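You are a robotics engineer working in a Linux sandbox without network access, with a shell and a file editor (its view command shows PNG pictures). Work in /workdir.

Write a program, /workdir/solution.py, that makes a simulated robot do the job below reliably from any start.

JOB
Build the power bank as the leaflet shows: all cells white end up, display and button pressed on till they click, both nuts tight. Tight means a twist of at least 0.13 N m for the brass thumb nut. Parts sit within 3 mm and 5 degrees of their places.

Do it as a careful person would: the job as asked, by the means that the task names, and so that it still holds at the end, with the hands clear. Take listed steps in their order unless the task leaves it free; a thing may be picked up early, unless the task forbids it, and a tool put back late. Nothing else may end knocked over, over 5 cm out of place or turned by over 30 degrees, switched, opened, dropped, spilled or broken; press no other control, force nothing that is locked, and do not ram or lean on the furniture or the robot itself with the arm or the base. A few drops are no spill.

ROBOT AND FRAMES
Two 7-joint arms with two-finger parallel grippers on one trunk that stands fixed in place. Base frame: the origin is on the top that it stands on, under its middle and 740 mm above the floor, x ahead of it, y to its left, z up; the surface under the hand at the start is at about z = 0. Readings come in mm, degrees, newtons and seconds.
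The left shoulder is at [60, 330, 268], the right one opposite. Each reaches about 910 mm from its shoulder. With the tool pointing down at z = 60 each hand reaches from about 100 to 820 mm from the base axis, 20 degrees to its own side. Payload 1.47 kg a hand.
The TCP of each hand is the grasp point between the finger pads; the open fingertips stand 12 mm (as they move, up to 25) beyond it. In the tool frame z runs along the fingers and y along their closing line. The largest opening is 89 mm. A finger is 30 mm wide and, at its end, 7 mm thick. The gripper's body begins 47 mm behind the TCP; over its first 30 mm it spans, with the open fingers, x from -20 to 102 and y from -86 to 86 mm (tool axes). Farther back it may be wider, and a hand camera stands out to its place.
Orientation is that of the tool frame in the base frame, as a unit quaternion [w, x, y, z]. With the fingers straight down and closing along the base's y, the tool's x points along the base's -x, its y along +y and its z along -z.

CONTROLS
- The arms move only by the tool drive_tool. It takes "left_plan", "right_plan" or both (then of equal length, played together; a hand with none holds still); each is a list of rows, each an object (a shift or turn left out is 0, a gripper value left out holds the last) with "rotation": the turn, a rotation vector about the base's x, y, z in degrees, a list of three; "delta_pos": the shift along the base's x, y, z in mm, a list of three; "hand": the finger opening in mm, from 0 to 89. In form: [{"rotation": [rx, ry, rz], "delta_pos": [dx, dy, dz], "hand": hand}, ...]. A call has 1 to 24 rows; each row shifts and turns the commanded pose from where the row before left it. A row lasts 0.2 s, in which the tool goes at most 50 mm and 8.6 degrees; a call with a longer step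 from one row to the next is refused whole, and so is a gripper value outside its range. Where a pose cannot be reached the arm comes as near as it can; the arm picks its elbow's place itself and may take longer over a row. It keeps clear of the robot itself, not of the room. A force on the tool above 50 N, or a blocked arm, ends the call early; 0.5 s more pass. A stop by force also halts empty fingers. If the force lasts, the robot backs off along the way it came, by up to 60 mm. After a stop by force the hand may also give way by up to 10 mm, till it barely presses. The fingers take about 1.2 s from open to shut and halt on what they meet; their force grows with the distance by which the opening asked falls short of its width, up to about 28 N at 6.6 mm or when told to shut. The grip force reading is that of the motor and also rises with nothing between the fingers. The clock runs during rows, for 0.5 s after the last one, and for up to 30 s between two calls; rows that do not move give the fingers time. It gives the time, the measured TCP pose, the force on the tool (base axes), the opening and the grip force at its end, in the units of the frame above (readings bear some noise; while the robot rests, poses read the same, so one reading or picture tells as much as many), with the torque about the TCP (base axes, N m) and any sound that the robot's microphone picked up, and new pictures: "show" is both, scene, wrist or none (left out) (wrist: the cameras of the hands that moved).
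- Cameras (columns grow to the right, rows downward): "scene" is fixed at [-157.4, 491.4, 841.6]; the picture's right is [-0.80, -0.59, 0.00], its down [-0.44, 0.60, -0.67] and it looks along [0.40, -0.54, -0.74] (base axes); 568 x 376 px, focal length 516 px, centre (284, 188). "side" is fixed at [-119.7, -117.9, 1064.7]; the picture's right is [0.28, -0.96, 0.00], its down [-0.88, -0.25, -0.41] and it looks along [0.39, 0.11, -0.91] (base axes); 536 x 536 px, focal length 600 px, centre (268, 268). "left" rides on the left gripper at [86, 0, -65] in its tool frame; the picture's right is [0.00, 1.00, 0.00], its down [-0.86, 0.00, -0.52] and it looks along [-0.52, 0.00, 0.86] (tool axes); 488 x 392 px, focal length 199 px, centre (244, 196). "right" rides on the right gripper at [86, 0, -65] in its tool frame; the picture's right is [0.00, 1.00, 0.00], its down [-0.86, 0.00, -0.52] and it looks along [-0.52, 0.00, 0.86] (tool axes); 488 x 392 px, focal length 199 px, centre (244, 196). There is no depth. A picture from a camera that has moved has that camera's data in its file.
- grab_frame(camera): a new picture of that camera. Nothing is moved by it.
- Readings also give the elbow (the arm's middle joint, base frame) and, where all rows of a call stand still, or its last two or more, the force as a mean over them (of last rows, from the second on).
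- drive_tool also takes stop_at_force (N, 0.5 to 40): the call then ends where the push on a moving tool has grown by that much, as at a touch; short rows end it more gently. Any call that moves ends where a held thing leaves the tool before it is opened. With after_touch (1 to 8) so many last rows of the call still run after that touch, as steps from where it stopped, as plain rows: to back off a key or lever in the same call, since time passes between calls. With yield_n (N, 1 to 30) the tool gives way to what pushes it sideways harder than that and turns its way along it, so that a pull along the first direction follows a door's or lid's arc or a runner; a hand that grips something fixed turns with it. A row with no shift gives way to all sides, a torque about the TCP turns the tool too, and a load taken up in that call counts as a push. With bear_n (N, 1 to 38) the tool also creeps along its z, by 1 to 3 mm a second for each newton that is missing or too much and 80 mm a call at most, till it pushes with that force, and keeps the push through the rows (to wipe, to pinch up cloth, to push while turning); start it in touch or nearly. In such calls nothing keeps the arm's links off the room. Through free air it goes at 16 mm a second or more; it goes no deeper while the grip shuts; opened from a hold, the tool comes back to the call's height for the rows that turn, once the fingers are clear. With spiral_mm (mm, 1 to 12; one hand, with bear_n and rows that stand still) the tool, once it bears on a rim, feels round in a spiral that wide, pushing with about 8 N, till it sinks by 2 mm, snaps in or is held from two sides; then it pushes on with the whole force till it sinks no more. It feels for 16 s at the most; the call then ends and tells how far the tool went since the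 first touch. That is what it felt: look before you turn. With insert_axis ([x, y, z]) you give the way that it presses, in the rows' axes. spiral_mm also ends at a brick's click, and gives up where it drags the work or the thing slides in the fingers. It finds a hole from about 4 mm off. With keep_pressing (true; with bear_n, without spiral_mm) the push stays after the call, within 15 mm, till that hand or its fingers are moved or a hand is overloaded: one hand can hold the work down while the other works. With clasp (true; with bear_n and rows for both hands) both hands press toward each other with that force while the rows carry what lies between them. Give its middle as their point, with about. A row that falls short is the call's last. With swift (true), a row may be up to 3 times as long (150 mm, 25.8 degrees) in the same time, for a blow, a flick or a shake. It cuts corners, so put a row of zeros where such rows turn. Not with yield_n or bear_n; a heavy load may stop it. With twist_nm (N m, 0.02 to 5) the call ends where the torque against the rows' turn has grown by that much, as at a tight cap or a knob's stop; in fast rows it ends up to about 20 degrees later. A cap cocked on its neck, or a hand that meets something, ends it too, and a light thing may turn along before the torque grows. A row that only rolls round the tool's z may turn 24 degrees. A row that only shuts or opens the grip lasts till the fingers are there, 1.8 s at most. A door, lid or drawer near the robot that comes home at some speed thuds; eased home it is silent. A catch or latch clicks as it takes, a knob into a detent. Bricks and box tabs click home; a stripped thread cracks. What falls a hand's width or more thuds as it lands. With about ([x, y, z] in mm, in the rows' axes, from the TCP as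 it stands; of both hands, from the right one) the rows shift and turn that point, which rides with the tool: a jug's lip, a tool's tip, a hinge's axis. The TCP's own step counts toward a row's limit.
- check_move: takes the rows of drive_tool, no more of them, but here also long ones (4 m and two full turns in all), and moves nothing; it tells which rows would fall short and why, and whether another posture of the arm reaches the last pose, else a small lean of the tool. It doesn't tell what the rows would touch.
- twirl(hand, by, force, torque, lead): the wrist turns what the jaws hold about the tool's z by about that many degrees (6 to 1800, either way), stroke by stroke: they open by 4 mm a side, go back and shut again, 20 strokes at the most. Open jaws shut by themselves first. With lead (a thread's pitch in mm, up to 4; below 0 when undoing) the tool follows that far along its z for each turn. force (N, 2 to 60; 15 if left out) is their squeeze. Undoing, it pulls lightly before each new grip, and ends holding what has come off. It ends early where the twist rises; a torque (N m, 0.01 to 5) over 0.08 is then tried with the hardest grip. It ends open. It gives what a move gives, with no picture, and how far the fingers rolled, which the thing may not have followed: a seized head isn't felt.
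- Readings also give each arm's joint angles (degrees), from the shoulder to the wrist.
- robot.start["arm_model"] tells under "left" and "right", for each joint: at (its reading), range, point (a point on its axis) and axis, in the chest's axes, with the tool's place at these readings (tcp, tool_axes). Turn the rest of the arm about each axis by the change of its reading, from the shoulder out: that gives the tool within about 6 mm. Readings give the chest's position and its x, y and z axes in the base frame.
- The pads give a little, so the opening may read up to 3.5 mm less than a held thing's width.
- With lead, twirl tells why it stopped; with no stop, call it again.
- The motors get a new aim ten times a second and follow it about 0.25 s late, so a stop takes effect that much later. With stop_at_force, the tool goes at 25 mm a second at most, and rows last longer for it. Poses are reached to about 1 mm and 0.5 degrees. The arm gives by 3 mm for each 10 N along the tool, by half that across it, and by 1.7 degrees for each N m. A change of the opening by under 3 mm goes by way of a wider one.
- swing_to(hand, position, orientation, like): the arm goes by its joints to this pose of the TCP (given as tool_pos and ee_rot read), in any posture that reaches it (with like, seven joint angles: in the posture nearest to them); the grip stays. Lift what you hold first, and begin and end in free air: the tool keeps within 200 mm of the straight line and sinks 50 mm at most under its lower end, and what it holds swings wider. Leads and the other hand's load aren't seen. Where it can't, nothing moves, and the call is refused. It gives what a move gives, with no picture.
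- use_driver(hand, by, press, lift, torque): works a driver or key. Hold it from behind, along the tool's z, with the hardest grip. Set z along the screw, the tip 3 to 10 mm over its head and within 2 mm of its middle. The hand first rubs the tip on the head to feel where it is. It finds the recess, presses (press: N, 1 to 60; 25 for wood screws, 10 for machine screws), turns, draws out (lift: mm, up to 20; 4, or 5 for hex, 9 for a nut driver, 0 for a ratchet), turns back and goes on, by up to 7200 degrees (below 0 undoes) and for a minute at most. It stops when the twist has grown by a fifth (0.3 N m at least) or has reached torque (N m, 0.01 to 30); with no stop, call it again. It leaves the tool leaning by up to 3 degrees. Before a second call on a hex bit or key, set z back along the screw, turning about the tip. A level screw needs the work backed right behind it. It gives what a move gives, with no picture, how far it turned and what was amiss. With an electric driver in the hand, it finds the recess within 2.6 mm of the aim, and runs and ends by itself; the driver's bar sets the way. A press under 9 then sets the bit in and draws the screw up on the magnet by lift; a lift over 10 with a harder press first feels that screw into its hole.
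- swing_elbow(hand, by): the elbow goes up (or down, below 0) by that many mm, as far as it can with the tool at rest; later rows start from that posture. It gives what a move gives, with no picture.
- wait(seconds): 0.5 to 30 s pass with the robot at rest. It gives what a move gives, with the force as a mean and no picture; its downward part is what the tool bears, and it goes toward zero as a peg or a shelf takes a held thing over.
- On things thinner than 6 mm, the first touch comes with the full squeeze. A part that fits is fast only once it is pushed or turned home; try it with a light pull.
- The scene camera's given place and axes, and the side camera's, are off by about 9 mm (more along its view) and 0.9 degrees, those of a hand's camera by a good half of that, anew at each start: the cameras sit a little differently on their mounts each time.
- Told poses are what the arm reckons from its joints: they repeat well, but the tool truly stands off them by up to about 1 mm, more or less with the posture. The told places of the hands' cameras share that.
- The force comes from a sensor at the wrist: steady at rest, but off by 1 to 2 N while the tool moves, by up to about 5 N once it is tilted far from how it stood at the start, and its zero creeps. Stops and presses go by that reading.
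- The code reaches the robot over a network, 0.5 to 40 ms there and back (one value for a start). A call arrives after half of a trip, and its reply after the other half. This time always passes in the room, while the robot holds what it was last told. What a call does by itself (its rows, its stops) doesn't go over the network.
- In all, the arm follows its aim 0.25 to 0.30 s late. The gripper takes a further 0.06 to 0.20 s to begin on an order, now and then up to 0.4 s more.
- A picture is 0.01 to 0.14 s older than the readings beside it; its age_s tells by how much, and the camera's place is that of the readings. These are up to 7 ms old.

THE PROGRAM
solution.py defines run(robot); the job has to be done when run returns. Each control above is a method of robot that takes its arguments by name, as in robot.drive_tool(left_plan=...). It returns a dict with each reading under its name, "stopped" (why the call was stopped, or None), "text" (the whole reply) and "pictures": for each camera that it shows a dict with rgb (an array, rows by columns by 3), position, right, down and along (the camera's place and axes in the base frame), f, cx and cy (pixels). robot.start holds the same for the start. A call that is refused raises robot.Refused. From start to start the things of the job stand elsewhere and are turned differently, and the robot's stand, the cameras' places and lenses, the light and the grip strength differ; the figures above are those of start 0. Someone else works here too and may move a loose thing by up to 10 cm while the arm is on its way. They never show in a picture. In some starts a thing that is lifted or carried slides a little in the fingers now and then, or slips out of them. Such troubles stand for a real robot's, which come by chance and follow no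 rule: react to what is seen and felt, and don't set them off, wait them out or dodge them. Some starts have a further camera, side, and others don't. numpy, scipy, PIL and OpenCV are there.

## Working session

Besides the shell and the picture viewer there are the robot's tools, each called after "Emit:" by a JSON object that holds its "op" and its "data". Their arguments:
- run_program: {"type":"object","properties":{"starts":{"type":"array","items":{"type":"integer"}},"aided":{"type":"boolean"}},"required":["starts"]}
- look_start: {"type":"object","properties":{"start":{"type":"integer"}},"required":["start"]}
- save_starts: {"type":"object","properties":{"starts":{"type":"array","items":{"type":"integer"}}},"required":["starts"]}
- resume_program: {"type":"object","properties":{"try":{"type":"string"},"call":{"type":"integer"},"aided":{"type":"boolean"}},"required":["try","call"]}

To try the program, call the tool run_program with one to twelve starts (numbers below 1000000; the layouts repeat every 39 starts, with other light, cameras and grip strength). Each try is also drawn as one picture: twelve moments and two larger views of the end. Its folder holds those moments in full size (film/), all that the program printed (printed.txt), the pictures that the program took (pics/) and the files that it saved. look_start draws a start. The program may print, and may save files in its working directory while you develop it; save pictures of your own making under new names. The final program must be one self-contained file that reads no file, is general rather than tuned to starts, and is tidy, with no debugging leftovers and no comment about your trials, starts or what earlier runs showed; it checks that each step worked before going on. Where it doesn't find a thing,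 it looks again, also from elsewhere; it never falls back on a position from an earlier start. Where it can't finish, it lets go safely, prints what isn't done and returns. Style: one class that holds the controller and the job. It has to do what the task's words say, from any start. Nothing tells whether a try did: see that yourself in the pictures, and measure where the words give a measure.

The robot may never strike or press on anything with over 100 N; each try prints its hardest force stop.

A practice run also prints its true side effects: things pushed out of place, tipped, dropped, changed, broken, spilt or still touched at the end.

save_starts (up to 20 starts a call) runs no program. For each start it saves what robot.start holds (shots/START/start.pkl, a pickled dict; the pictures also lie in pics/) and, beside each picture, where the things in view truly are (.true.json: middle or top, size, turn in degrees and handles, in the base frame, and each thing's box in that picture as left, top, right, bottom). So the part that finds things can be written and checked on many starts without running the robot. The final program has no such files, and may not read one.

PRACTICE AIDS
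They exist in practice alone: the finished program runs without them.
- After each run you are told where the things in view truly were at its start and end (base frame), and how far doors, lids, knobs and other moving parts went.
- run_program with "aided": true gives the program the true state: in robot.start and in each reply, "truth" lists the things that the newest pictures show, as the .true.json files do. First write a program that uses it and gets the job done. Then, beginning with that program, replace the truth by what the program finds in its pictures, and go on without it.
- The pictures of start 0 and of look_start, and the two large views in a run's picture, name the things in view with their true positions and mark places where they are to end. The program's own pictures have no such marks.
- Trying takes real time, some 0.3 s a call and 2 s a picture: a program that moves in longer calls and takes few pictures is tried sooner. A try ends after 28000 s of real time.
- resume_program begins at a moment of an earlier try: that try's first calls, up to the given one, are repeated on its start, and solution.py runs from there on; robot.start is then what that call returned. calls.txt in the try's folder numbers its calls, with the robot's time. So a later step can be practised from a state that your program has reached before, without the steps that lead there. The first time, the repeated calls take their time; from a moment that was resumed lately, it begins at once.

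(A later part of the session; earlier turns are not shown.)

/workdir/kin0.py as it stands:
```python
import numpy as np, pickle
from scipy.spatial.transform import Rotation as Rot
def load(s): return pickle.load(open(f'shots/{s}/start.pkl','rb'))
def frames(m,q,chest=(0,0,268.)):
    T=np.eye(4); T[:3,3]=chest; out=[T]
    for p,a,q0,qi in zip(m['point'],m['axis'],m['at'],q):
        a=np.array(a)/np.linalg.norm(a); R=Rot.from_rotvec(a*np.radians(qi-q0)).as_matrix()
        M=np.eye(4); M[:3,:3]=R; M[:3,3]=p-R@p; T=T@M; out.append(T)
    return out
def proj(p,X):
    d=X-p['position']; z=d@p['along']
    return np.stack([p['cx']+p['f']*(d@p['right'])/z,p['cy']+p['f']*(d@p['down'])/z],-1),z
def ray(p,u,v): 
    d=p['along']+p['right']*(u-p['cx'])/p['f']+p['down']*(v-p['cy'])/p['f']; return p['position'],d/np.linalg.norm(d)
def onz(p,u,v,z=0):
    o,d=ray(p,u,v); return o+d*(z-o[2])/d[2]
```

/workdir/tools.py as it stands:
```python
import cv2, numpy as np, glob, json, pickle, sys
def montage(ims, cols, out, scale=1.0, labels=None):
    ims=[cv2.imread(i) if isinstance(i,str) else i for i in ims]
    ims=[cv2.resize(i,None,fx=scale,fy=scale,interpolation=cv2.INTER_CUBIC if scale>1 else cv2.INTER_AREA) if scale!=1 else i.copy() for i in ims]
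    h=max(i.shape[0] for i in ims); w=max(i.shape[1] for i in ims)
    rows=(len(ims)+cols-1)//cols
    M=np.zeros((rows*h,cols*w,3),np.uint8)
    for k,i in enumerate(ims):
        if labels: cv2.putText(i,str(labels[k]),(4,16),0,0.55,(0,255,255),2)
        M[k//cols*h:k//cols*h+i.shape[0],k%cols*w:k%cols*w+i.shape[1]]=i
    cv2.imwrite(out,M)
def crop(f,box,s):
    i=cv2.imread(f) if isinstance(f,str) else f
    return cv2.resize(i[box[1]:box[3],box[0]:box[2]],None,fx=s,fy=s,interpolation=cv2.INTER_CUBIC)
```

View /workdir/v/a.png

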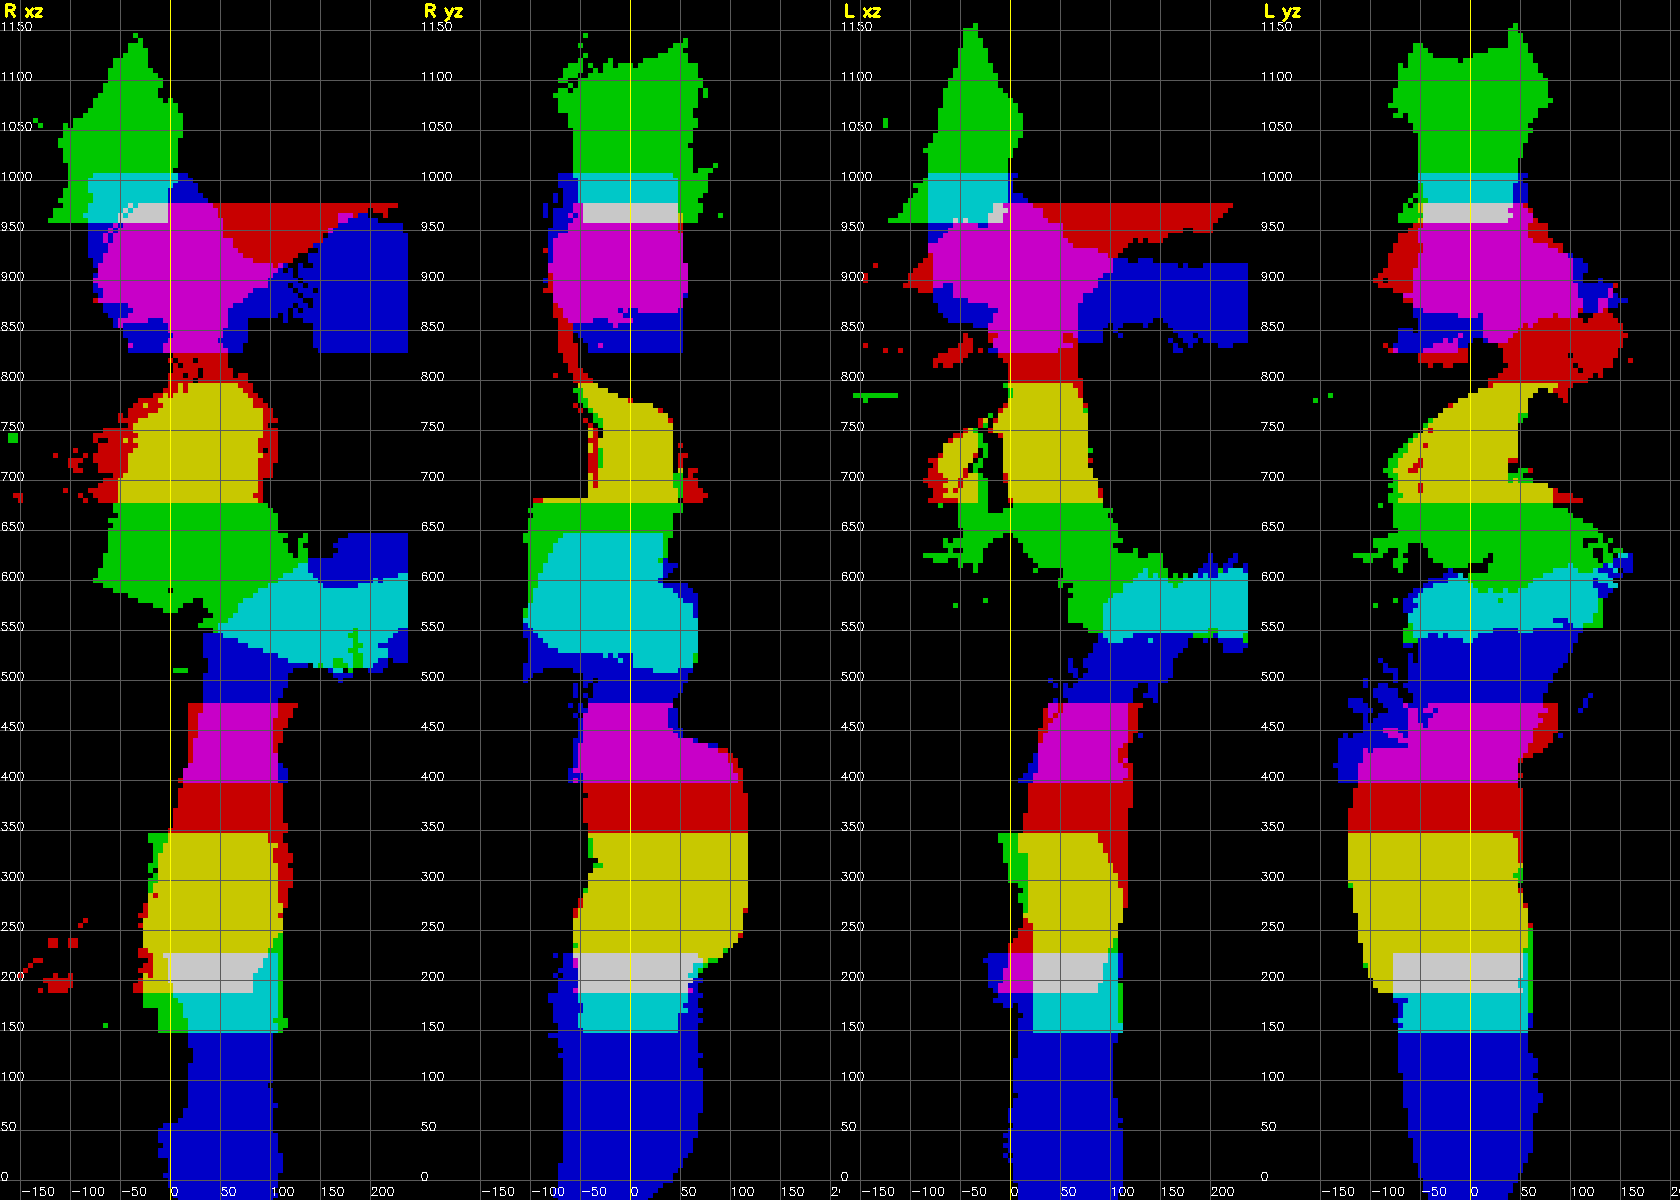

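```bash
cd /workdir; cat > sph.py <<'E'
from kin0 import *
import cv2
from tools import montage
SP=[(0,0,0,60,50),(0,0,0,130,48),(0,0,0,200,48),(1,0,0,267,52),(2,0,72,267,50),(2,0,72,330,50),(2,0,68,385,50),(2,0,25,400,48),(2,0,0,435,48),
(3,5,0,480,46),(3,30,0,525,46),(3,52.5,15,561,48),(4,52.5,-62,561,48),(4,15,-62,600,48),(4,-22,-58,640,48),(4,-25,-15,675,46),(4,-25,0,715,44),
(5,-25,0,750,42),(5,-25,-30,795,40),(5,-25,-62,845,35),(5,-25,-62,903,40),(6,-25,5,903,45),(6,-65,0,903,45),(6,-101,0,903,45),(6,-101,0,950,42),(7,-101,0,990,40),(7,-101,0,1040,48)]
def sph(m,h,q):
    F=frames(m,q);F0=frames(m,[0]*7); s=1 if h=='right' else -1
    return np.array([np.r_[(F[k]@np.linalg.inv(F0[k])@[x+60,(y-330)*s,z,1])[:3],r] for k,x,y,z,r in SP])
if __name__=='__main__':
  S=load(0)
  for q in ([38.5,-14.0,-36.2,163.9,-17.6,29.3,-160.8],[96.6,-7.2,-99.4,150.6,-20.3,24.2,-165.3],[76.3,-5.5,-77.0,151.5,-16.9,25.3,-167.3],[65.3,-9.6,-57.5,154.1,-23.1,34.2,-155.1],[-51.0,26.2,91.7,124.4,-21.8,68.3,-134.9],[-33.5,33.5,66.1,134.6,-38.9,46.1,-129.2],[-39.2,44.1,101.5,139.6,-53.2,52.4,-166.6],[-33.3,34.4,97.9,133.7,-41.0,59.3,-173.1],[4.9,-12.2,1.9,164.6,1.2,28.0,-174.3],[-49.0,31.5,111.2,130.6,-32.3,65.8,-120.0]):
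    P=sph(S['arm_model']['right'],'right',q); y=P[:,1]-P[:,3]; print(q,y.min().round(),SP[y.argmin()])
  ims=[]
  for s,c in ((0,'side'),(2,'side'),(4,'side'),(21,'side'),(19,'side'),(6,'scene')):
    S=load(s); p=S['pictures'][c]; im=p['rgb'][...,::-1].copy()
    for h in ('left','right'):
        P=sph(S['arm_model'][h],h,S[h+'_joint angles']); uv,z=proj(p,P[:,:3])
        for a,b,r,k in zip(uv,z,P[:,3],SP):
            if b>100: cv2.circle(im,tuple(a.astype(int)),int(r*p['f']/b),[(0,0,255),(0,200,0),(255,0,0)][k[0]%3],1)
    ims.append(im)
  montage(ims,3,'v/a.png')
E
python3 sph.py
```

```text
[38.5, -14.0, -36.2, 163.9, -17.6, 29.3, -160.8] -482.0 (4, 52.5, -62, 561, 48)
[96.6, -7.2, -99.4, 150.6, -20.3, 24.2, -165.3] -479.0 (4, 15, -62, 600, 48)
[76.3, -5.5, -77.0, 151.5, -16.9, 25.3, -167.3] -468.0 (4, 52.5, -62, 561, 48)
[65.3, -9.6, -57.5, 154.1, -23.1, 34.2, -155.1] -476.0 (4, 52.5, -62, 561, 48)
[-51.0, 26.2, 91.7, 124.4, -21.8, 68.3, -134.9] -487.0 (4, 52.5, -62, 561, 48)
[-33.5, 33.5, 66.1, 134.6, -38.9, 46.1, -129.2] -484.0 (4, 52.5, -62, 561, 48)
[-39.2, 44.1, 101.5, 139.6, -53.2, 52.4, -166.6] -480.0 (4, 52.5, -62, 561, 48)
[-33.3, 34.4, 97.9, 133.7, -41.0, 59.3, -173.1] -443.0 (4, 52.5, -62, 561, 48)
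[4.9, -12.2, 1.9, 164.6, 1.2, 28.0, -174.3] -439.0 (4, 52.5, -62, 561, 48)
[-49.0, 31.5, 111.2, 130.6, -32.3, 65.8, -120.0] -472.0 (4, 52.5, -62, 561, 48)
```

View /workdir/v/a.png

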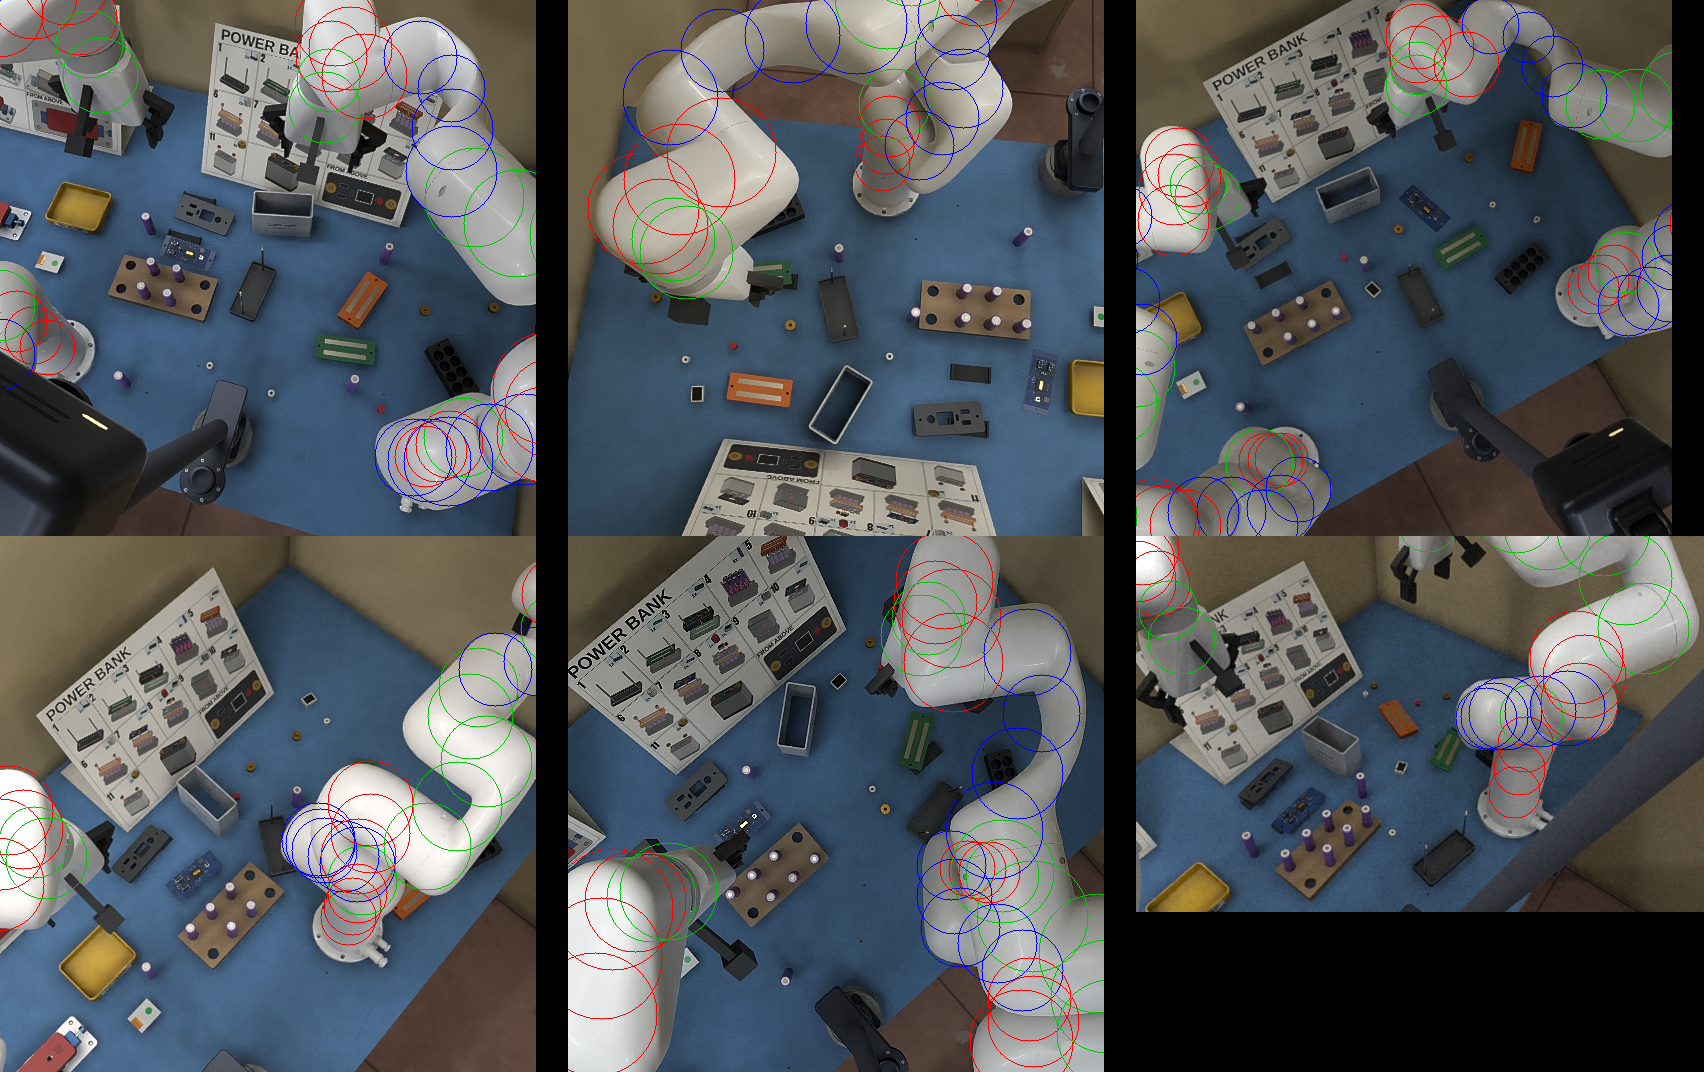

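```bash
cd /workdir; cat > post.py <<'E'
from kin0 import *
import cv2
from tools import montage
g=np.stack(np.meshgrid(np.arange(-250,200,4.),np.arange(-150,151,4.),np.arange(0,950,4.),indexing='ij'),-1); X=g.reshape(-1,3); n=np.zeros(len(X)); b=n.copy()
for s in range(39):
    S=load(s)
    for c in ('scene','side'):
        p=S['pictures'][c]; im=cv2.GaussianBlur(p['rgb'].astype(np.float32),(0,0),1)+1
        lum=im.mean(-1); br=im[lum>np.percentile(lum,88)]; wb=np.median(br/br.mean(-1,keepdims=True),0)
        im=im/wb; ch=np.log(im[...,2]/im[...,0]); bg=((np.log(im[...,1]/im[...,0])>0.28)|(ch<-0.27))&(lum>22)
        uv,z=proj(p,X); u,v=np.round(uv).astype(int).T
        ok=(z>200)&(u>=0)&(v>=0)&(u<bg.shape[1])&(v<bg.shape[0]); n+=ok; b[ok]+=bg[v[ok],u[ok]]
occ=(b/np.maximum(n,1)<0.12)&(n>=10); P=X[occ]
import scipy.ndimage as nd
O=occ.reshape(g.shape[:3])
for z in list(range(0,200,12))+list(range(200,900,100)):
    L,k=nd.label(O[:,:,z//4]); 
    if k:
        sz=nd.sum(L>0,L,range(1,k+1)); Q=g[:,:,z//4][L==np.argmax(sz)+1]; print(z,Q.min(0)[:2],Q.max(0)[:2])
E
python3 post.py
cat > lib1.py <<'E'
import numpy as np, json, time
from scipy.spatial.transform import Rotation as Rot
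np.set_printoptions(suppress=True,precision=2,linewidth=170)
def qR(q): return Rot.from_quat([q[1],q[2],q[3],q[0]]).as_matrix()
def Rq(R):
    q=Rot.from_matrix(R).as_quat(); return [float(q[3]),float(q[0]),float(q[1]),float(q[2])]
R0=np.diag([-1.,1,-1])
def Rz(a): return Rot.from_euler('z',a,degrees=True).as_matrix()
def Ry(a): return Rot.from_euler('y',a,degrees=True).as_matrix()
def Rx(a): return Rot.from_euler('x',a,degrees=True).as_matrix()
def se3(R,p):
    T=np.eye(4);T[:3,:3]=R;T[:3,3]=p;return T
CAM=np.array([86,0,-65.]);AL=np.array([-0.5175,0,0.8557])
SP=np.array([(1,0,0,267,52),(2,0,72,267,52),(2,0,72,330,50),(2,0,72,390,55),(2,0,0,435,48),
(3,5,0,480,46),(3,30,0,525,48),(3,52.5,15,561,52),(4,52.5,-72,561,62),(4,15,-68,600,56),(4,-25,-62,640,56),(4,-25,-15,675,46),(4,-25,0,715,44),
(5,-25,0,750,42),(5,-25,-35,795,42),(5,-25,-70,845,38),(5,-25,-70,903,45),(6,-25,5,903,48),(6,-65,0,903,45),(6,-101,0,895,52),(6,-101,0,950,42),(7,-101,0,990,42),(7,-101,0,1040,48)],float)
def chain(P,A,q):
    q=np.radians(np.atleast_2d(q)); T=np.tile(np.eye(4),(len(q),1,1)); out=[T]
    for i in range(7):
        K=np.cross(np.eye(3),A[i]); M=np.tile(np.eye(4),(len(q),1,1))
        R=np.eye(3)+np.sin(q[:,i,None,None])*K+(1-np.cos(q[:,i,None,None]))*(K@K)
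        M[:,:3,:3]=R; M[:,:3,3]=P[i]-R@P[i]; T=T@M; out.append(T)
    return np.stack(out,1)
class B:
    def __init__(s,robot):
        s.r=robot; s.last=robot.start; s.arm={}
        for h,m in robot.start['arm_model'].items():
            A=np.array(m['axis']);A/=np.linalg.norm(A,axis=1)[:,None];P=np.array(m['point'])+[0,0,268]
            F=chain(P,A,-np.array(m['at']))[0]
            s.arm[h]=dict(P=np.einsum('kij,kj->ki',F[1:,:3,:3],P)+F[1:,:3,3],A=np.einsum('kij,kj->ki',F[1:,:3,:3],A),M=F[7]@se3(np.array(m['tool_axes']).T,np.array(m['tcp'])+[0,0,268]),lim=np.array(m['range']),sg=1 if h=='right' else -1)
    def pose(s,h): return np.array(s.last[h+'_tool_pos']),qR(s.last[h+'_ee_rot'])
    def q(s,h): return np.array(s.last[h+'_joint angles'])
    def jac(s,h,q):
        a=s.arm[h];F=chain(a['P'],a['A'],q);T=F[:,7]@a['M']
        ax=np.einsum('nkij,kj->nki',F[:,1:,:3,:3],a['A']);pt=np.einsum('nkij,kj->nki',F[:,1:,:3,:3],a['P'])+F[:,1:,:3,3]
        return T,np.concatenate([np.cross(ax,T[:,None,:3,3]-pt)/300,ax],-1).transpose(0,2,1),F
    def ik(s,h,p,R,q,it=25):
        q=np.array(q,float).reshape(-1,7)
        for _ in range(it):
            T,J,F=s.jac(h,q)
            e=np.c_[(p-T[:,:3,3])/300,Rot.from_matrix(R@T[:,:3,:3].transpose(0,2,1)).as_rotvec()]
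            d=(J.transpose(0,2,1)@np.linalg.solve(J@J.transpose(0,2,1)+1e-4*np.eye(6),e[...,None]))[...,0]
            q=q+np.degrees(d/np.maximum(1,np.abs(d).max(1)/0.5)[:,None])
        return (q+180)%360-180,np.linalg.norm(e,axis=1)<2e-3
    def sph(s,h,q):
        a=s.arm[h];F=chain(a['P'],a['A'],q)[:,SP[:,0].astype(int)];X=(SP[:,1:4]+[60,-330,0])*[1,a['sg'],1]
        return np.einsum('nkij,kj->nki',F[...,:3,:3],X)+F[...,:3,3]
    def swing(s,h,p,R):
        a=s.arm[h];az=np.degrees(np.arctan2((p[1]-a['P'][0,1])*a['sg'],p[0]-60))
        seeds=[[az-k*c,q2,k,110,0,80,q7] for k,c in((0,0),(30,1),(-30,1),(30,0),(-30,0),(60,.5),(-60,.5)) for q2 in(-20,25) for q7 in(-120,0,120)]+[s.q(h)]
        q,ok=s.ik(h,np.array(p),R,seeds)
        ok&=((q>a['lim'][:,0]+8)&(q<a['lim'][:,1]-8)).all(1)&((s.sph(h,q)[...,1]-SP[:,4]).min(1)>-480)
        c=np.abs(q-s.q(h)).sum(1)*.2+np.abs(q[:,2])+np.abs(q[:,4])+1e5*~ok
        if not ok.any(): print('no ik',p); return False
        q=q[c.argmin()];t=s.last['time']
        try: s.last=s.r.swing_to(hand=h,position=[float(x) for x in p],orientation=Rq(R),like=[float(x) for x in q])
        except s.r.Refused as e: print('refused',e,q); return False
        p1,R1=s.pose(h)
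        print('swing',h,'dt %.1f'%(s.last['time']-t),s.last['stopped'],p1-p,Rot.from_matrix(R1@R.T).as_rotvec(degrees=True),q.round(),(s.q(h)-q).round(1))
        return True
    def go(s,h,p,R=None,hand=None,step=45,pad=1,**k):
        p0,Ra=s.pose(h); R=Ra if R is None else R
        d=np.array(p)-p0; w=Rot.from_matrix(R@Ra.T).as_rotvec(degrees=True)
        n=int(max(1,np.ceil(np.linalg.norm(d)/step),np.ceil(np.linalg.norm(w)/8)))
        row={'delta_pos':list(d/n),'rotation':list(w/n)}
        if hand is not None: row['hand']=hand
        rows=[row]*n+[{}]*pad
        qp=s.q(h)
        for i in range(1,n+1): qp=s.ik(h,p0+d*i/n,Rot.from_rotvec(w*i/n,degrees=True).as_matrix()@Ra,qp,4)[0][0]
        while rows:
            s.last=s.r.drive_tool(**{h+'_plan':rows[:24]},**k); rows=rows[24:]
        if s.last['stopped']: raise RuntimeError(s.last['stopped'])
        p1,R1=s.pose(h)
        print('go',h,p1-p,Rot.from_matrix(R1@R.T).as_rotvec(degrees=True),(s.q(h)-qp).round(1))
    def pic(s,c,tag=''):
        r=s.r.grab_frame(camera=c); p=r['pictures'][c]
        s.log=getattr(s,'log',[])+[dict(tag=tag,cam=c,pic=p,**{k:v for k,v in s.last.items() if k not in('pictures','text','truth')})]
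        return r
    def save(s):
        import pickle; pickle.dump(s.log,open('log.pkl','wb'))
E
cat lib1.py > solution.py; cat >> solution.py <<'E'
def run(robot):
    b=B(robot)
    try: job(b,robot)
    finally: b.save()
def job(b,robot):
    b.swing('left',[300,480,375],Rz(180)@R0)
    h='right'
    b.swing(h,[390,-290,150],Rz(180)@R0)
    b.go(h,[410,-290,60],Rz(180)@R0)
    for i in range(3): b.go(h,[410,-290,60],Rz(180)@R0)
    for d in (0.3,0.3,0.3,-0.3,-0.3,-0.3,0,0):
        b.last=r=robot.drive_tool(right_plan=[{'delta_pos':[d,0,0]},{}]); print(d,r['right_tool_pos'],r['right_ee_rot'])
    b.last=r=robot.wait(seconds=1); print(r['right_tool_pos'])
    for w in (89,70,55,45,30,18,10,0):
        b.last=robot.drive_tool(right_plan=[{'hand':w}])
        b.pic(h,'w%d'%w)
        b.go(h,[410,-290,30],Rz(180)@R0)
        b.last=r=robot.drive_tool(right_plan=[{'delta_pos':[0,0,-1.2]}]*20,stop_at_force=3)
        print(r['stopped'],r['right_tool_pos'],r['right_ft_force'])
        r=b.last=robot.wait(seconds=0.5)
        print('TOUCH',w,r['right_gripper_width'],r['right_tool_pos'],r['right_ft_force'],r['right_grasp_force'])
        b.go(h,[410,-290,60],Rz(180)@R0)
    b.go(h,[410,-290,200],hand=89)
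    # other camera looks at this gripper
    b.swing(h,[330,-60,220],Rz(90)@R0)
    R=Rz(-90)@Ry(-58.8)@R0
    b.swing('left',np.array([330,190,280])-R@CAM,R)
    for yaw in (90,180,270):
        b.swing(h,[330,-60,220],Rz(yaw)@R0)
        for w in (89,45,10):
            b.last=robot.drive_tool(right_plan=[{'hand':w}]); b.pic('left','grip%d_%d'%(yaw,w))
E
```

```text
0 [-50. -46.] [42. 38.]
12 [-50. -46.] [46. 42.]
24 [-46. -46.] [50. 46.]
36 [-50. -46.] [50. 46.]
48 [-50. -42.] [54. 46.]
60 [-94. -42.] [58. 42.]
72 [-106.  -42.] [62. 42.]
84 [-106.  -42.] [62. 38.]
96 [-102.  -38.] [66. 34.]
108 [-98. -34.] [66. 30.]
120 [-94. -30.] [66. 30.]
132 [-86. -30.] [62. 34.]
144 [-70. -26.] [50. 30.]
156 [-50. -26.] [30. 22.]
168 [-38. -26.] [22. 14.]
180 [-38. -22.] [ 6. 14.]
192 [-42. -22.] [-6. 10.]
200 [-42. -18.] [-10.  10.]
300 [-66. -18.] [-38.  10.]
400 [-90. -14.] [-62.  14.]
500 [-118.  -14.] [-90.  14.]
600 [-142.  -22.] [-114.   22.]
700 [-142.   10.] [-138.   26.]
800 [-106.   18.] [-90.  42.]
```

Emit:
{"op": "run_program", "data": {"starts": [0]}}

```text
start 0: the program ran to its end; ended at 98 s after 87 calls; force stops 0; side effects: none; picture: runs/005_start0/film.png
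truly, at the start (base frame, mm): power bank base middle [273.0, 28.0, 54.0], turned 173.0 degrees; green contact plate middle [207.0, -165.0, 11.0], turned -82.0 degrees; black cell holder middle [221.0, -356.0, 12.0], turned -139.0 degrees; purple cell middle [341.0, 260.0, 33.0], turned -32.0 degrees; purple cell middle [255.0, 217.0, 33.0], turned -43.0 degrees; purple cell middle [255.0, 167.0, 33.0], turned 4.0 degrees; purple cell middle [404.0, -197.0, 33.0], turned -111.0 degrees; purple cell middle [41.0, 196.0, 33.0], turned 104.0 degrees; purple cell middle [205.0, 217.0, 33.0], turned 145.0 degrees; purple cell middle [205.0, 167.0, 33.0], turned -168.0 degrees; purple cell middle [145.0, -190.0, 33.0], turned 46.0 degrees; orange cell cap middle [310.0, -176.0, 7.0], turned 161.0 degrees; white spacer middle [112.0, 61.0, 5.0], turned -139.0 degrees; white spacer middle [95.0, -59.0, 5.0], turned 71.0 degrees; blue control board middle [312.0, 174.0, 12.0], turned -94.0 degrees; silver case middle [429.0, 14.0, 40.0], turned -78.0 degrees
truly, at the end (base frame, mm): power bank base middle [273.0, 28.0, 54.0], turned 173.0 degrees; green contact plate middle [207.0, -165.0, 11.0], turned -82.0 degrees; black cell holder middle [221.0, -356.0, 12.0], turned -139.0 degrees; purple cell middle [341.0, 260.0, 33.0], turned -32.0 degrees; purple cell middle [255.0, 217.0, 33.0], turned -43.0 degrees; purple cell middle [255.0, 167.0, 33.0], turned 4.0 degrees; purple cell middle [404.0, -197.0, 33.0], turned -111.0 degrees; purple cell middle [41.0, 196.0, 33.0], turned 104.0 degrees; purple cell middle [205.0, 217.0, 33.0], turned 145.0 degrees; purple cell middle [205.0, 167.0, 33.0], turned -168.0 degrees; purple cell middle [145.0, -190.0, 33.0],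 turned 46.0 degrees; orange cell cap middle [310.0, -176.0, 7.0], turned 161.0 degrees; white spacer middle [112.0, 61.0, 5.0], turned -139.0 degrees; white spacer middle [95.0, -59.0, 5.0], turned 71.0 degrees; blue control board middle [312.0, 174.0, 12.0], turned -94.0 degrees; silver case middle [429.0, 14.0, 40.0], turned -78.0 degrees
0.11 -0.34] [-0.2 -0.1  0.1  0.1 -0.2 -0.1  0.4]
go right [ 0.6  0.6 -0.5] [0.34 0.11 0.23] [-0.1  0.2  0.1 -0.2  0.8  0.  -0.9]
stopped in row 6 (right hand): the force on the tool changed by as much as was asked; the commanded pose now lies on the row's line, as far along as the tool got [410.0, -289.2, 25.1] [-0.1, -0.1, 0.5]
TOUCH 30 30.0 [410.0, -289.2, 25.1] [-0.2, 0.1, 0.3] 0.1
go right [-0.6 -0.1  0.5] [-0.11  0.   -0.34] [-0.1 -0.2  0.1  0.1 -0.2  0.1  0.6]
go right [ 1.1 -0.6 -0.5] [-0.11  0.    0.23] [-0.1  0.2  0.  -0.2 -0.3  0.  -0. ]
stopped in row 6 (right hand): the force on the tool changed by as much as was asked; the commanded pose now lies on the row's line, as far along as the tool got [410.9, -289.8, 25.6] [-0.2, 0.1, 0.5]
TOUCH 18 17.9 [411.1, -289.8, 25.6] [0.1, 0.2, 0.3] 0.1
go right [-0.4 -0.2 -0.2] [-0.11  0.    0.23] [ 0.1 -0.  -0.   0.1 -0.2 -0.1 -0. ]
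go right [-0.7  0.3  0.5] [-0.11  0.   -0.34] [-0.  -0.2  0.   0.1 -0.2  0.1  0.7]
stopped in row 6 (right hand): the force on the tool changed by as much as was asked; the commanded pose now lies on the row's line, as far along as the tool got [410.2, -290.1, 25.3] [-0.2, 0.3, 0.4]
TOUCH 10 10.1 [410.2, -290.1, 25.3] [-0.2, 0.1, 0.4] 0.1
go right [-0.8  0.6 -0.1] [ 0.23 -0.34  0.23] [ 0.1 -0.2 -0.1  0.4  0.2 -0.5 -0.4]
go right [-0.3 -0.2  0.5] [-0.11  0.34 -0.34] [-0.  -0.   0.1 -0.3 -0.2  0.7  0.5]
stopped in row 7 (right hand): the force on the tool changed by as much as was asked; the commanded pose now lies on the row's line, as far along as the tool got [410.3, -289.4, 24.6] [0.0, 0.3, 0.7]
TOUCH 0 0.0 [410.3, -289.4, 24.6] [-0.3, 0.1, 0.4] 22.9
go right [-0.5  0.  -0.2] [ 0.23 -0.11  0.34] [-0.  -0.1 -0.   0.2  0.3 -0.2 -0.6]
go right [ 0.2 -0.3  0.1] [-0.    0.11 -0.11] [-0.1  0.1 -0.  -0.2 -0.   0.2  0.1]
swing right dt 3.2 None [ 0.4 -0.1 -0.3] [-0.16  0.    0.08] [ 45. -16.  -0. 135.  -0.  61. 135.] [-1.1  0.1  1.1 -0.1  0.2  0.  -0.2]
swing left dt 2.9 None [-0.3   0.05 -0.09] [ 0.12 -0.11 -0.03] [ 12. -39.  -0. 152.  64.  69.  75.] [-0.2 -0.1  0.2  0.  -0.   0.  -0.1]
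swing right dt 0.8 None [ 0.5 -0.3 -0.3] [-0.16  0.    0.16] [ 45. -16.  -0. 135.  -0.  61. 135.] [-1.1  0.1  1.1 -0.1  0.3  0.  -0.3]
swing right dt 2.5 None [ 0.5 -0.1  0.2] [-0.11 -0.23 -0.23] [ 45. -16.   0. 135.   0.  61.  45.] [ 0.1 -0.1 -0.   0.  -0.2 -0.1  0.4]
swing right dt 2.5 None [ 0.  -0.1 -0.2] [ 0.08 -0.24  0.16] [ 45. -16.  -0. 135.  -0.  61. -45.] [-0.8 -0.2  0.8  0.2  0.2 -0.3 -0.3]
```

```bash
cd /workdir; cat runs/005_start0/printed.txt | cut -c1-190; ls runs/005_start0/
```

```text
swing left dt 2.9 None [ 0.2  0.4 -0.2] [-0.   -0.11 -0.11] [-30. -37.  -2. 125.  -1.  92. -31.] [ 1.3  0.  -0.9 -0.  -0.4 -0.1  0.5]
swing right dt 3.6 None [ 0.  -0.1 -0.1] [-0.23  0.    0.  ] [  7. -21.  -0. 151.  -0.  49.   7.] [-0.9  0.   1.  -0.   0.2 -0.  -0. ]
go right [ 0.1 -0.2 -0.1] [0.23 0.11 0.  ] [ 0.   0.1 -0.2 -0.1  0.4  0.1 -0.5]
go right [ 0.  -0.1  0. ] [0.23 0.11 0.11] [-0.  -0.  -0.1  0.   0.4  0.1 -0.5]
go right [-0.1  0.   0. ] [-0.23 -0.23  0.11] [-0.  -0.1  0.1  0.2 -0.5 -0.3  0.3]
go right [0. 0. 0.] [-0.23 -0.23  0.11] [-0.  -0.1  0.1  0.2 -0.5 -0.3  0.3]
0.3 [410.0, -290.0, 60.0] [0.002, 1.0, 0.001, 0.002]
0.3 [410.9, -289.7, 59.9] [0.002, 1.0, 0.001, 0.002]
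0.3 [410.9, -289.7, 60.0] [0.002, 1.0, 0.001, 0.002]
-0.3 [410.9, -289.7, 60.0] [0.002, 1.0, 0.001, 0.002]
-0.3 [410.9, -289.7, 60.0] [0.002, 1.0, 0.001, 0.002]
-0.3 [410.0, -290.0, 59.8] [-0.002, 1.0, -0.004, -0.001]
0 [410.0, -289.9, 59.8] [-0.002, 1.0, -0.004, -0.001]
0 [410.0, -289.9, 59.8] [-0.002, 1.0, -0.004, -0.001]
[410.0, -289.9, 59.8]
go right [-0.5  0.3  0.4] [-0.23 -0.23  0.11] [ 0.  -0.2  0.1  0.2 -0.5 -0.2  0.5]
stopped in row 17 (right hand): the force on the tool changed by as much as was asked; the commanded pose now lies on the row's line, as far along as the tool got [410.0, -289.7, 12.6] [0.0,
TOUCH 89 88.8 [410.0, -289.7, 12.6] [0.0, -0.2, 0.7] 0.1
go right [ 0.1 -0.3 -0.3] [-0.11  0.23  0.11] [ 0.1  0.2 -0.1 -0.2 -0.1  0.2  0.1]
go right [-0.4  0.   0.3] [ 0.23 -0.23  0.11] [ 0.  -0.2 -0.   0.3  0.5 -0.3 -0.6]
stopped in row 12 (right hand): the force on the tool changed by as much as was asked; the commanded pose now lies on the row's line, as far along as the tool got [410.2, -290.0, 19.1] [0.3,
TOUCH 70 70.0 [410.0, -290.1, 19.2] [0.4, 0.3, 0.5] 0.1
go right [-0.5 -0.1 -0.2] [-0.11  0.23  0.11] [-0.1  0.1  0.2 -0.1 -0.2  0.2  0. ]
go right [ 0.8  0.1 -0.1] [-0.11  0.11 -0.46] [ 0.1  0.1  0.  -0.2 -0.2  0.1  0.6]
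stopped in row 9 (right hand): the force on the tool changed by as much as was asked; the commanded pose now lies on the row's line, as far along as the tool got [411.0, -289.8, 22.2] [0.0, 
TOUCH 55 54.9 [411.0, -289.8, 22.2] [-0.3, 0.1, 0.3] 0.0
go right [-0.6 -0.2 -0.3] [-0.11  0.    0.23] [ 0.1 -0.  -0.1  0.1 -0.2  0.  -0. ]
go right [0.  0.4 0. ] [ 0.23 -0.11  0.11] [-0.1 -0.1  0.1  0.1  0.5 -0.1 -0.6]
stopped in row 8 (right hand): the force on the tool changed by as much as was asked; the commanded pose now lies on the row's line, as far along as the tool got [409.8, -289.9, 23.9] [-0.1,
TOUCH 45 44.8 [409.8, -289.9, 23.9] [0.0, 0.4, 0.1] 0.1
go right [ 0.  -0.6  0.2] [-0.11 -0.11 -0.34] [-0.2 -0.1  0.1  0.1 -0.2 -0.1  0.4]
go right [ 0.6  0.6 -0.5] [0.34 0.11 0.23] [-0.1  0.2  0.1 -0.2  0.8  0.  -0.9]
stopped in row 6 (right hand): the force on the tool changed by as much as was asked; the commanded pose now lies on the row's line, as far along as the tool got [410.0, -289.2, 25.1] [-0.1,
TOUCH 30 30.0 [410.0, -289.2, 25.1] [-0.2, 0.1, 0.3] 0.1
go right [-0.6 -0.1  0.5] [-0.11  0.   -0.34] [-0.1 -0.2  0.1  0.1 -0.2  0.1  0.6]
go right [ 1.1 -0.6 -0.5] [-0.11  0.    0.23] [-0.1  0.2  0.  -0.2 -0.3  0.  -0. ]
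stopped in row 6 (right hand): the force on the tool changed by as much as was asked; the commanded pose now lies on the row's line, as far along as the tool got [410.9, -289.8, 25.6] [-0.2,
TOUCH 18 17.9 [411.1, -289.8, 25.6] [0.1, 0.2, 0.3] 0.1
go right [-0.4 -0.2 -0.2] [-0.11  0.    0.23] [ 0.1 -0.  -0.   0.1 -0.2 -0.1 -0. ]
go right [-0.7  0.3  0.5] [-0.11  0.   -0.34] [-0.  -0.2  0.   0.1 -0.2  0.1  0.7]
stopped in row 6 (right hand): the force on the tool changed by as much as was asked; the commanded pose now lies on the row's line, as far along as the tool got [410.2, -290.1, 25.3] [-0.2,
TOUCH 10 10.1 [410.2, -290.1, 25.3] [-0.2, 0.1, 0.4] 0.1
go right [-0.8  0.6 -0.1] [ 0.23 -0.34  0.23] [ 0.1 -0.2 -0.1  0.4  0.2 -0.5 -0.4]
go right [-0.3 -0.2  0.5] [-0.11  0.34 -0.34] [-0.  -0.   0.1 -0.3 -0.2  0.7  0.5]
stopped in row 7 (right hand): the force on the tool changed by as much as was asked; the commanded pose now lies on the row's line, as far along as the tool got [410.3, -289.4, 24.6] [0.0, 
TOUCH 0 0.0 [410.3, -289.4, 24.6] [-0.3, 0.1, 0.4] 22.9
go right [-0.5  0.  -0.2] [ 0.23 -0.11  0.34] [-0.  -0.1 -0.   0.2  0.3 -0.2 -0.6]
go right [ 0.2 -0.3  0.1] [-0.    0.11 -0.11] [-0.1  0.1 -0.  -0.2 -0.   0.2  0.1]
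swing right dt 3.2 None [ 0.4 -0.1 -0.3] [-0.16  0.    0.08] [ 45. -16.  -0. 135.  -0.  61. 135.] [-1.1  0.1  1.1 -0.1  0.2  0.  -0.2]
swing left dt 2.9 None [-0.3   0.05 -0.09] [ 0.12 -0.11 -0.03] [ 12. -39.  -0. 152.  64.  69.  75.] [-0.2 -0.1  0.2  0.  -0.   0.  -0.1]
swing right dt 0.8 None [ 0.5 -0.3 -0.3] [-0.16  0.    0.16] [ 45. -16.  -0. 135.  -0.  61. 135.] [-1.1  0.1  1.1 -0.1  0.3  0.  -0.3]
swing right dt 2.5 None [ 0.5 -0.1  0.2] [-0.11 -0.23 -0.23] [ 45. -16.   0. 135.   0.  61.  45.] [ 0.1 -0.1 -0.   0.  -0.2 -0.1  0.4]
swing right dt 2.5 None [ 0.  -0.1 -0.2] [ 0.08 -0.24  0.16] [ 45. -16.  -0. 135.  -0.  61. -45.] [-0.8 -0.2  0.8  0.2  0.2 -0.3 -0.3]
calls.txt
film
film.png
log.pkl
pics
printed.txt
solution.py
```

```bash
cd /workdir; python3 -c "
from tools import *
L=pickle.load(open('runs/005_start0/log.pkl','rb'))
g=lambda l:l['pic']['rgb'][...,::-1].copy()
def gam(i): return (255*(i/255.)**0.6).astype(np.uint8)
montage([gam(g(l))[170:] for l in L[:8]],4,'v/a.png',1,[l['tag'] for l in L[:8]])
from kin0 import proj
from lib1 import qR
ims=[]
for l in L[8:]:
    im=cv2.resize(gam(g(l)),None,fx=2.5,fy=2.5,interpolation=cv2.INTER_CUBIC); R=qR(l['right_ee_rot']);p=np.array(l['right_tool_pos'])
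    ax=0 if '180' in l['tag'] else 1
    for a in range(-100,121,20):
        for z in range(-160,41,20):
            v=np.zeros(3);v[1-ax]=a;v[2]=z; uv,_=proj(l['pic'],p+R@v); cv2.circle(im,tuple(((uv+0.0)*2.5).astype(int)),2 if a and z else 3,(0,0,255) if a and z else (0,255,255),-1)
    ims.append(cv2.rotate(im,cv2.ROTATE_180)[230:730,330:900])
montage(ims[:6],3,'v/b.png',1,[l['tag'] for l in L[8:]])
"
```

```text
(no output)
```

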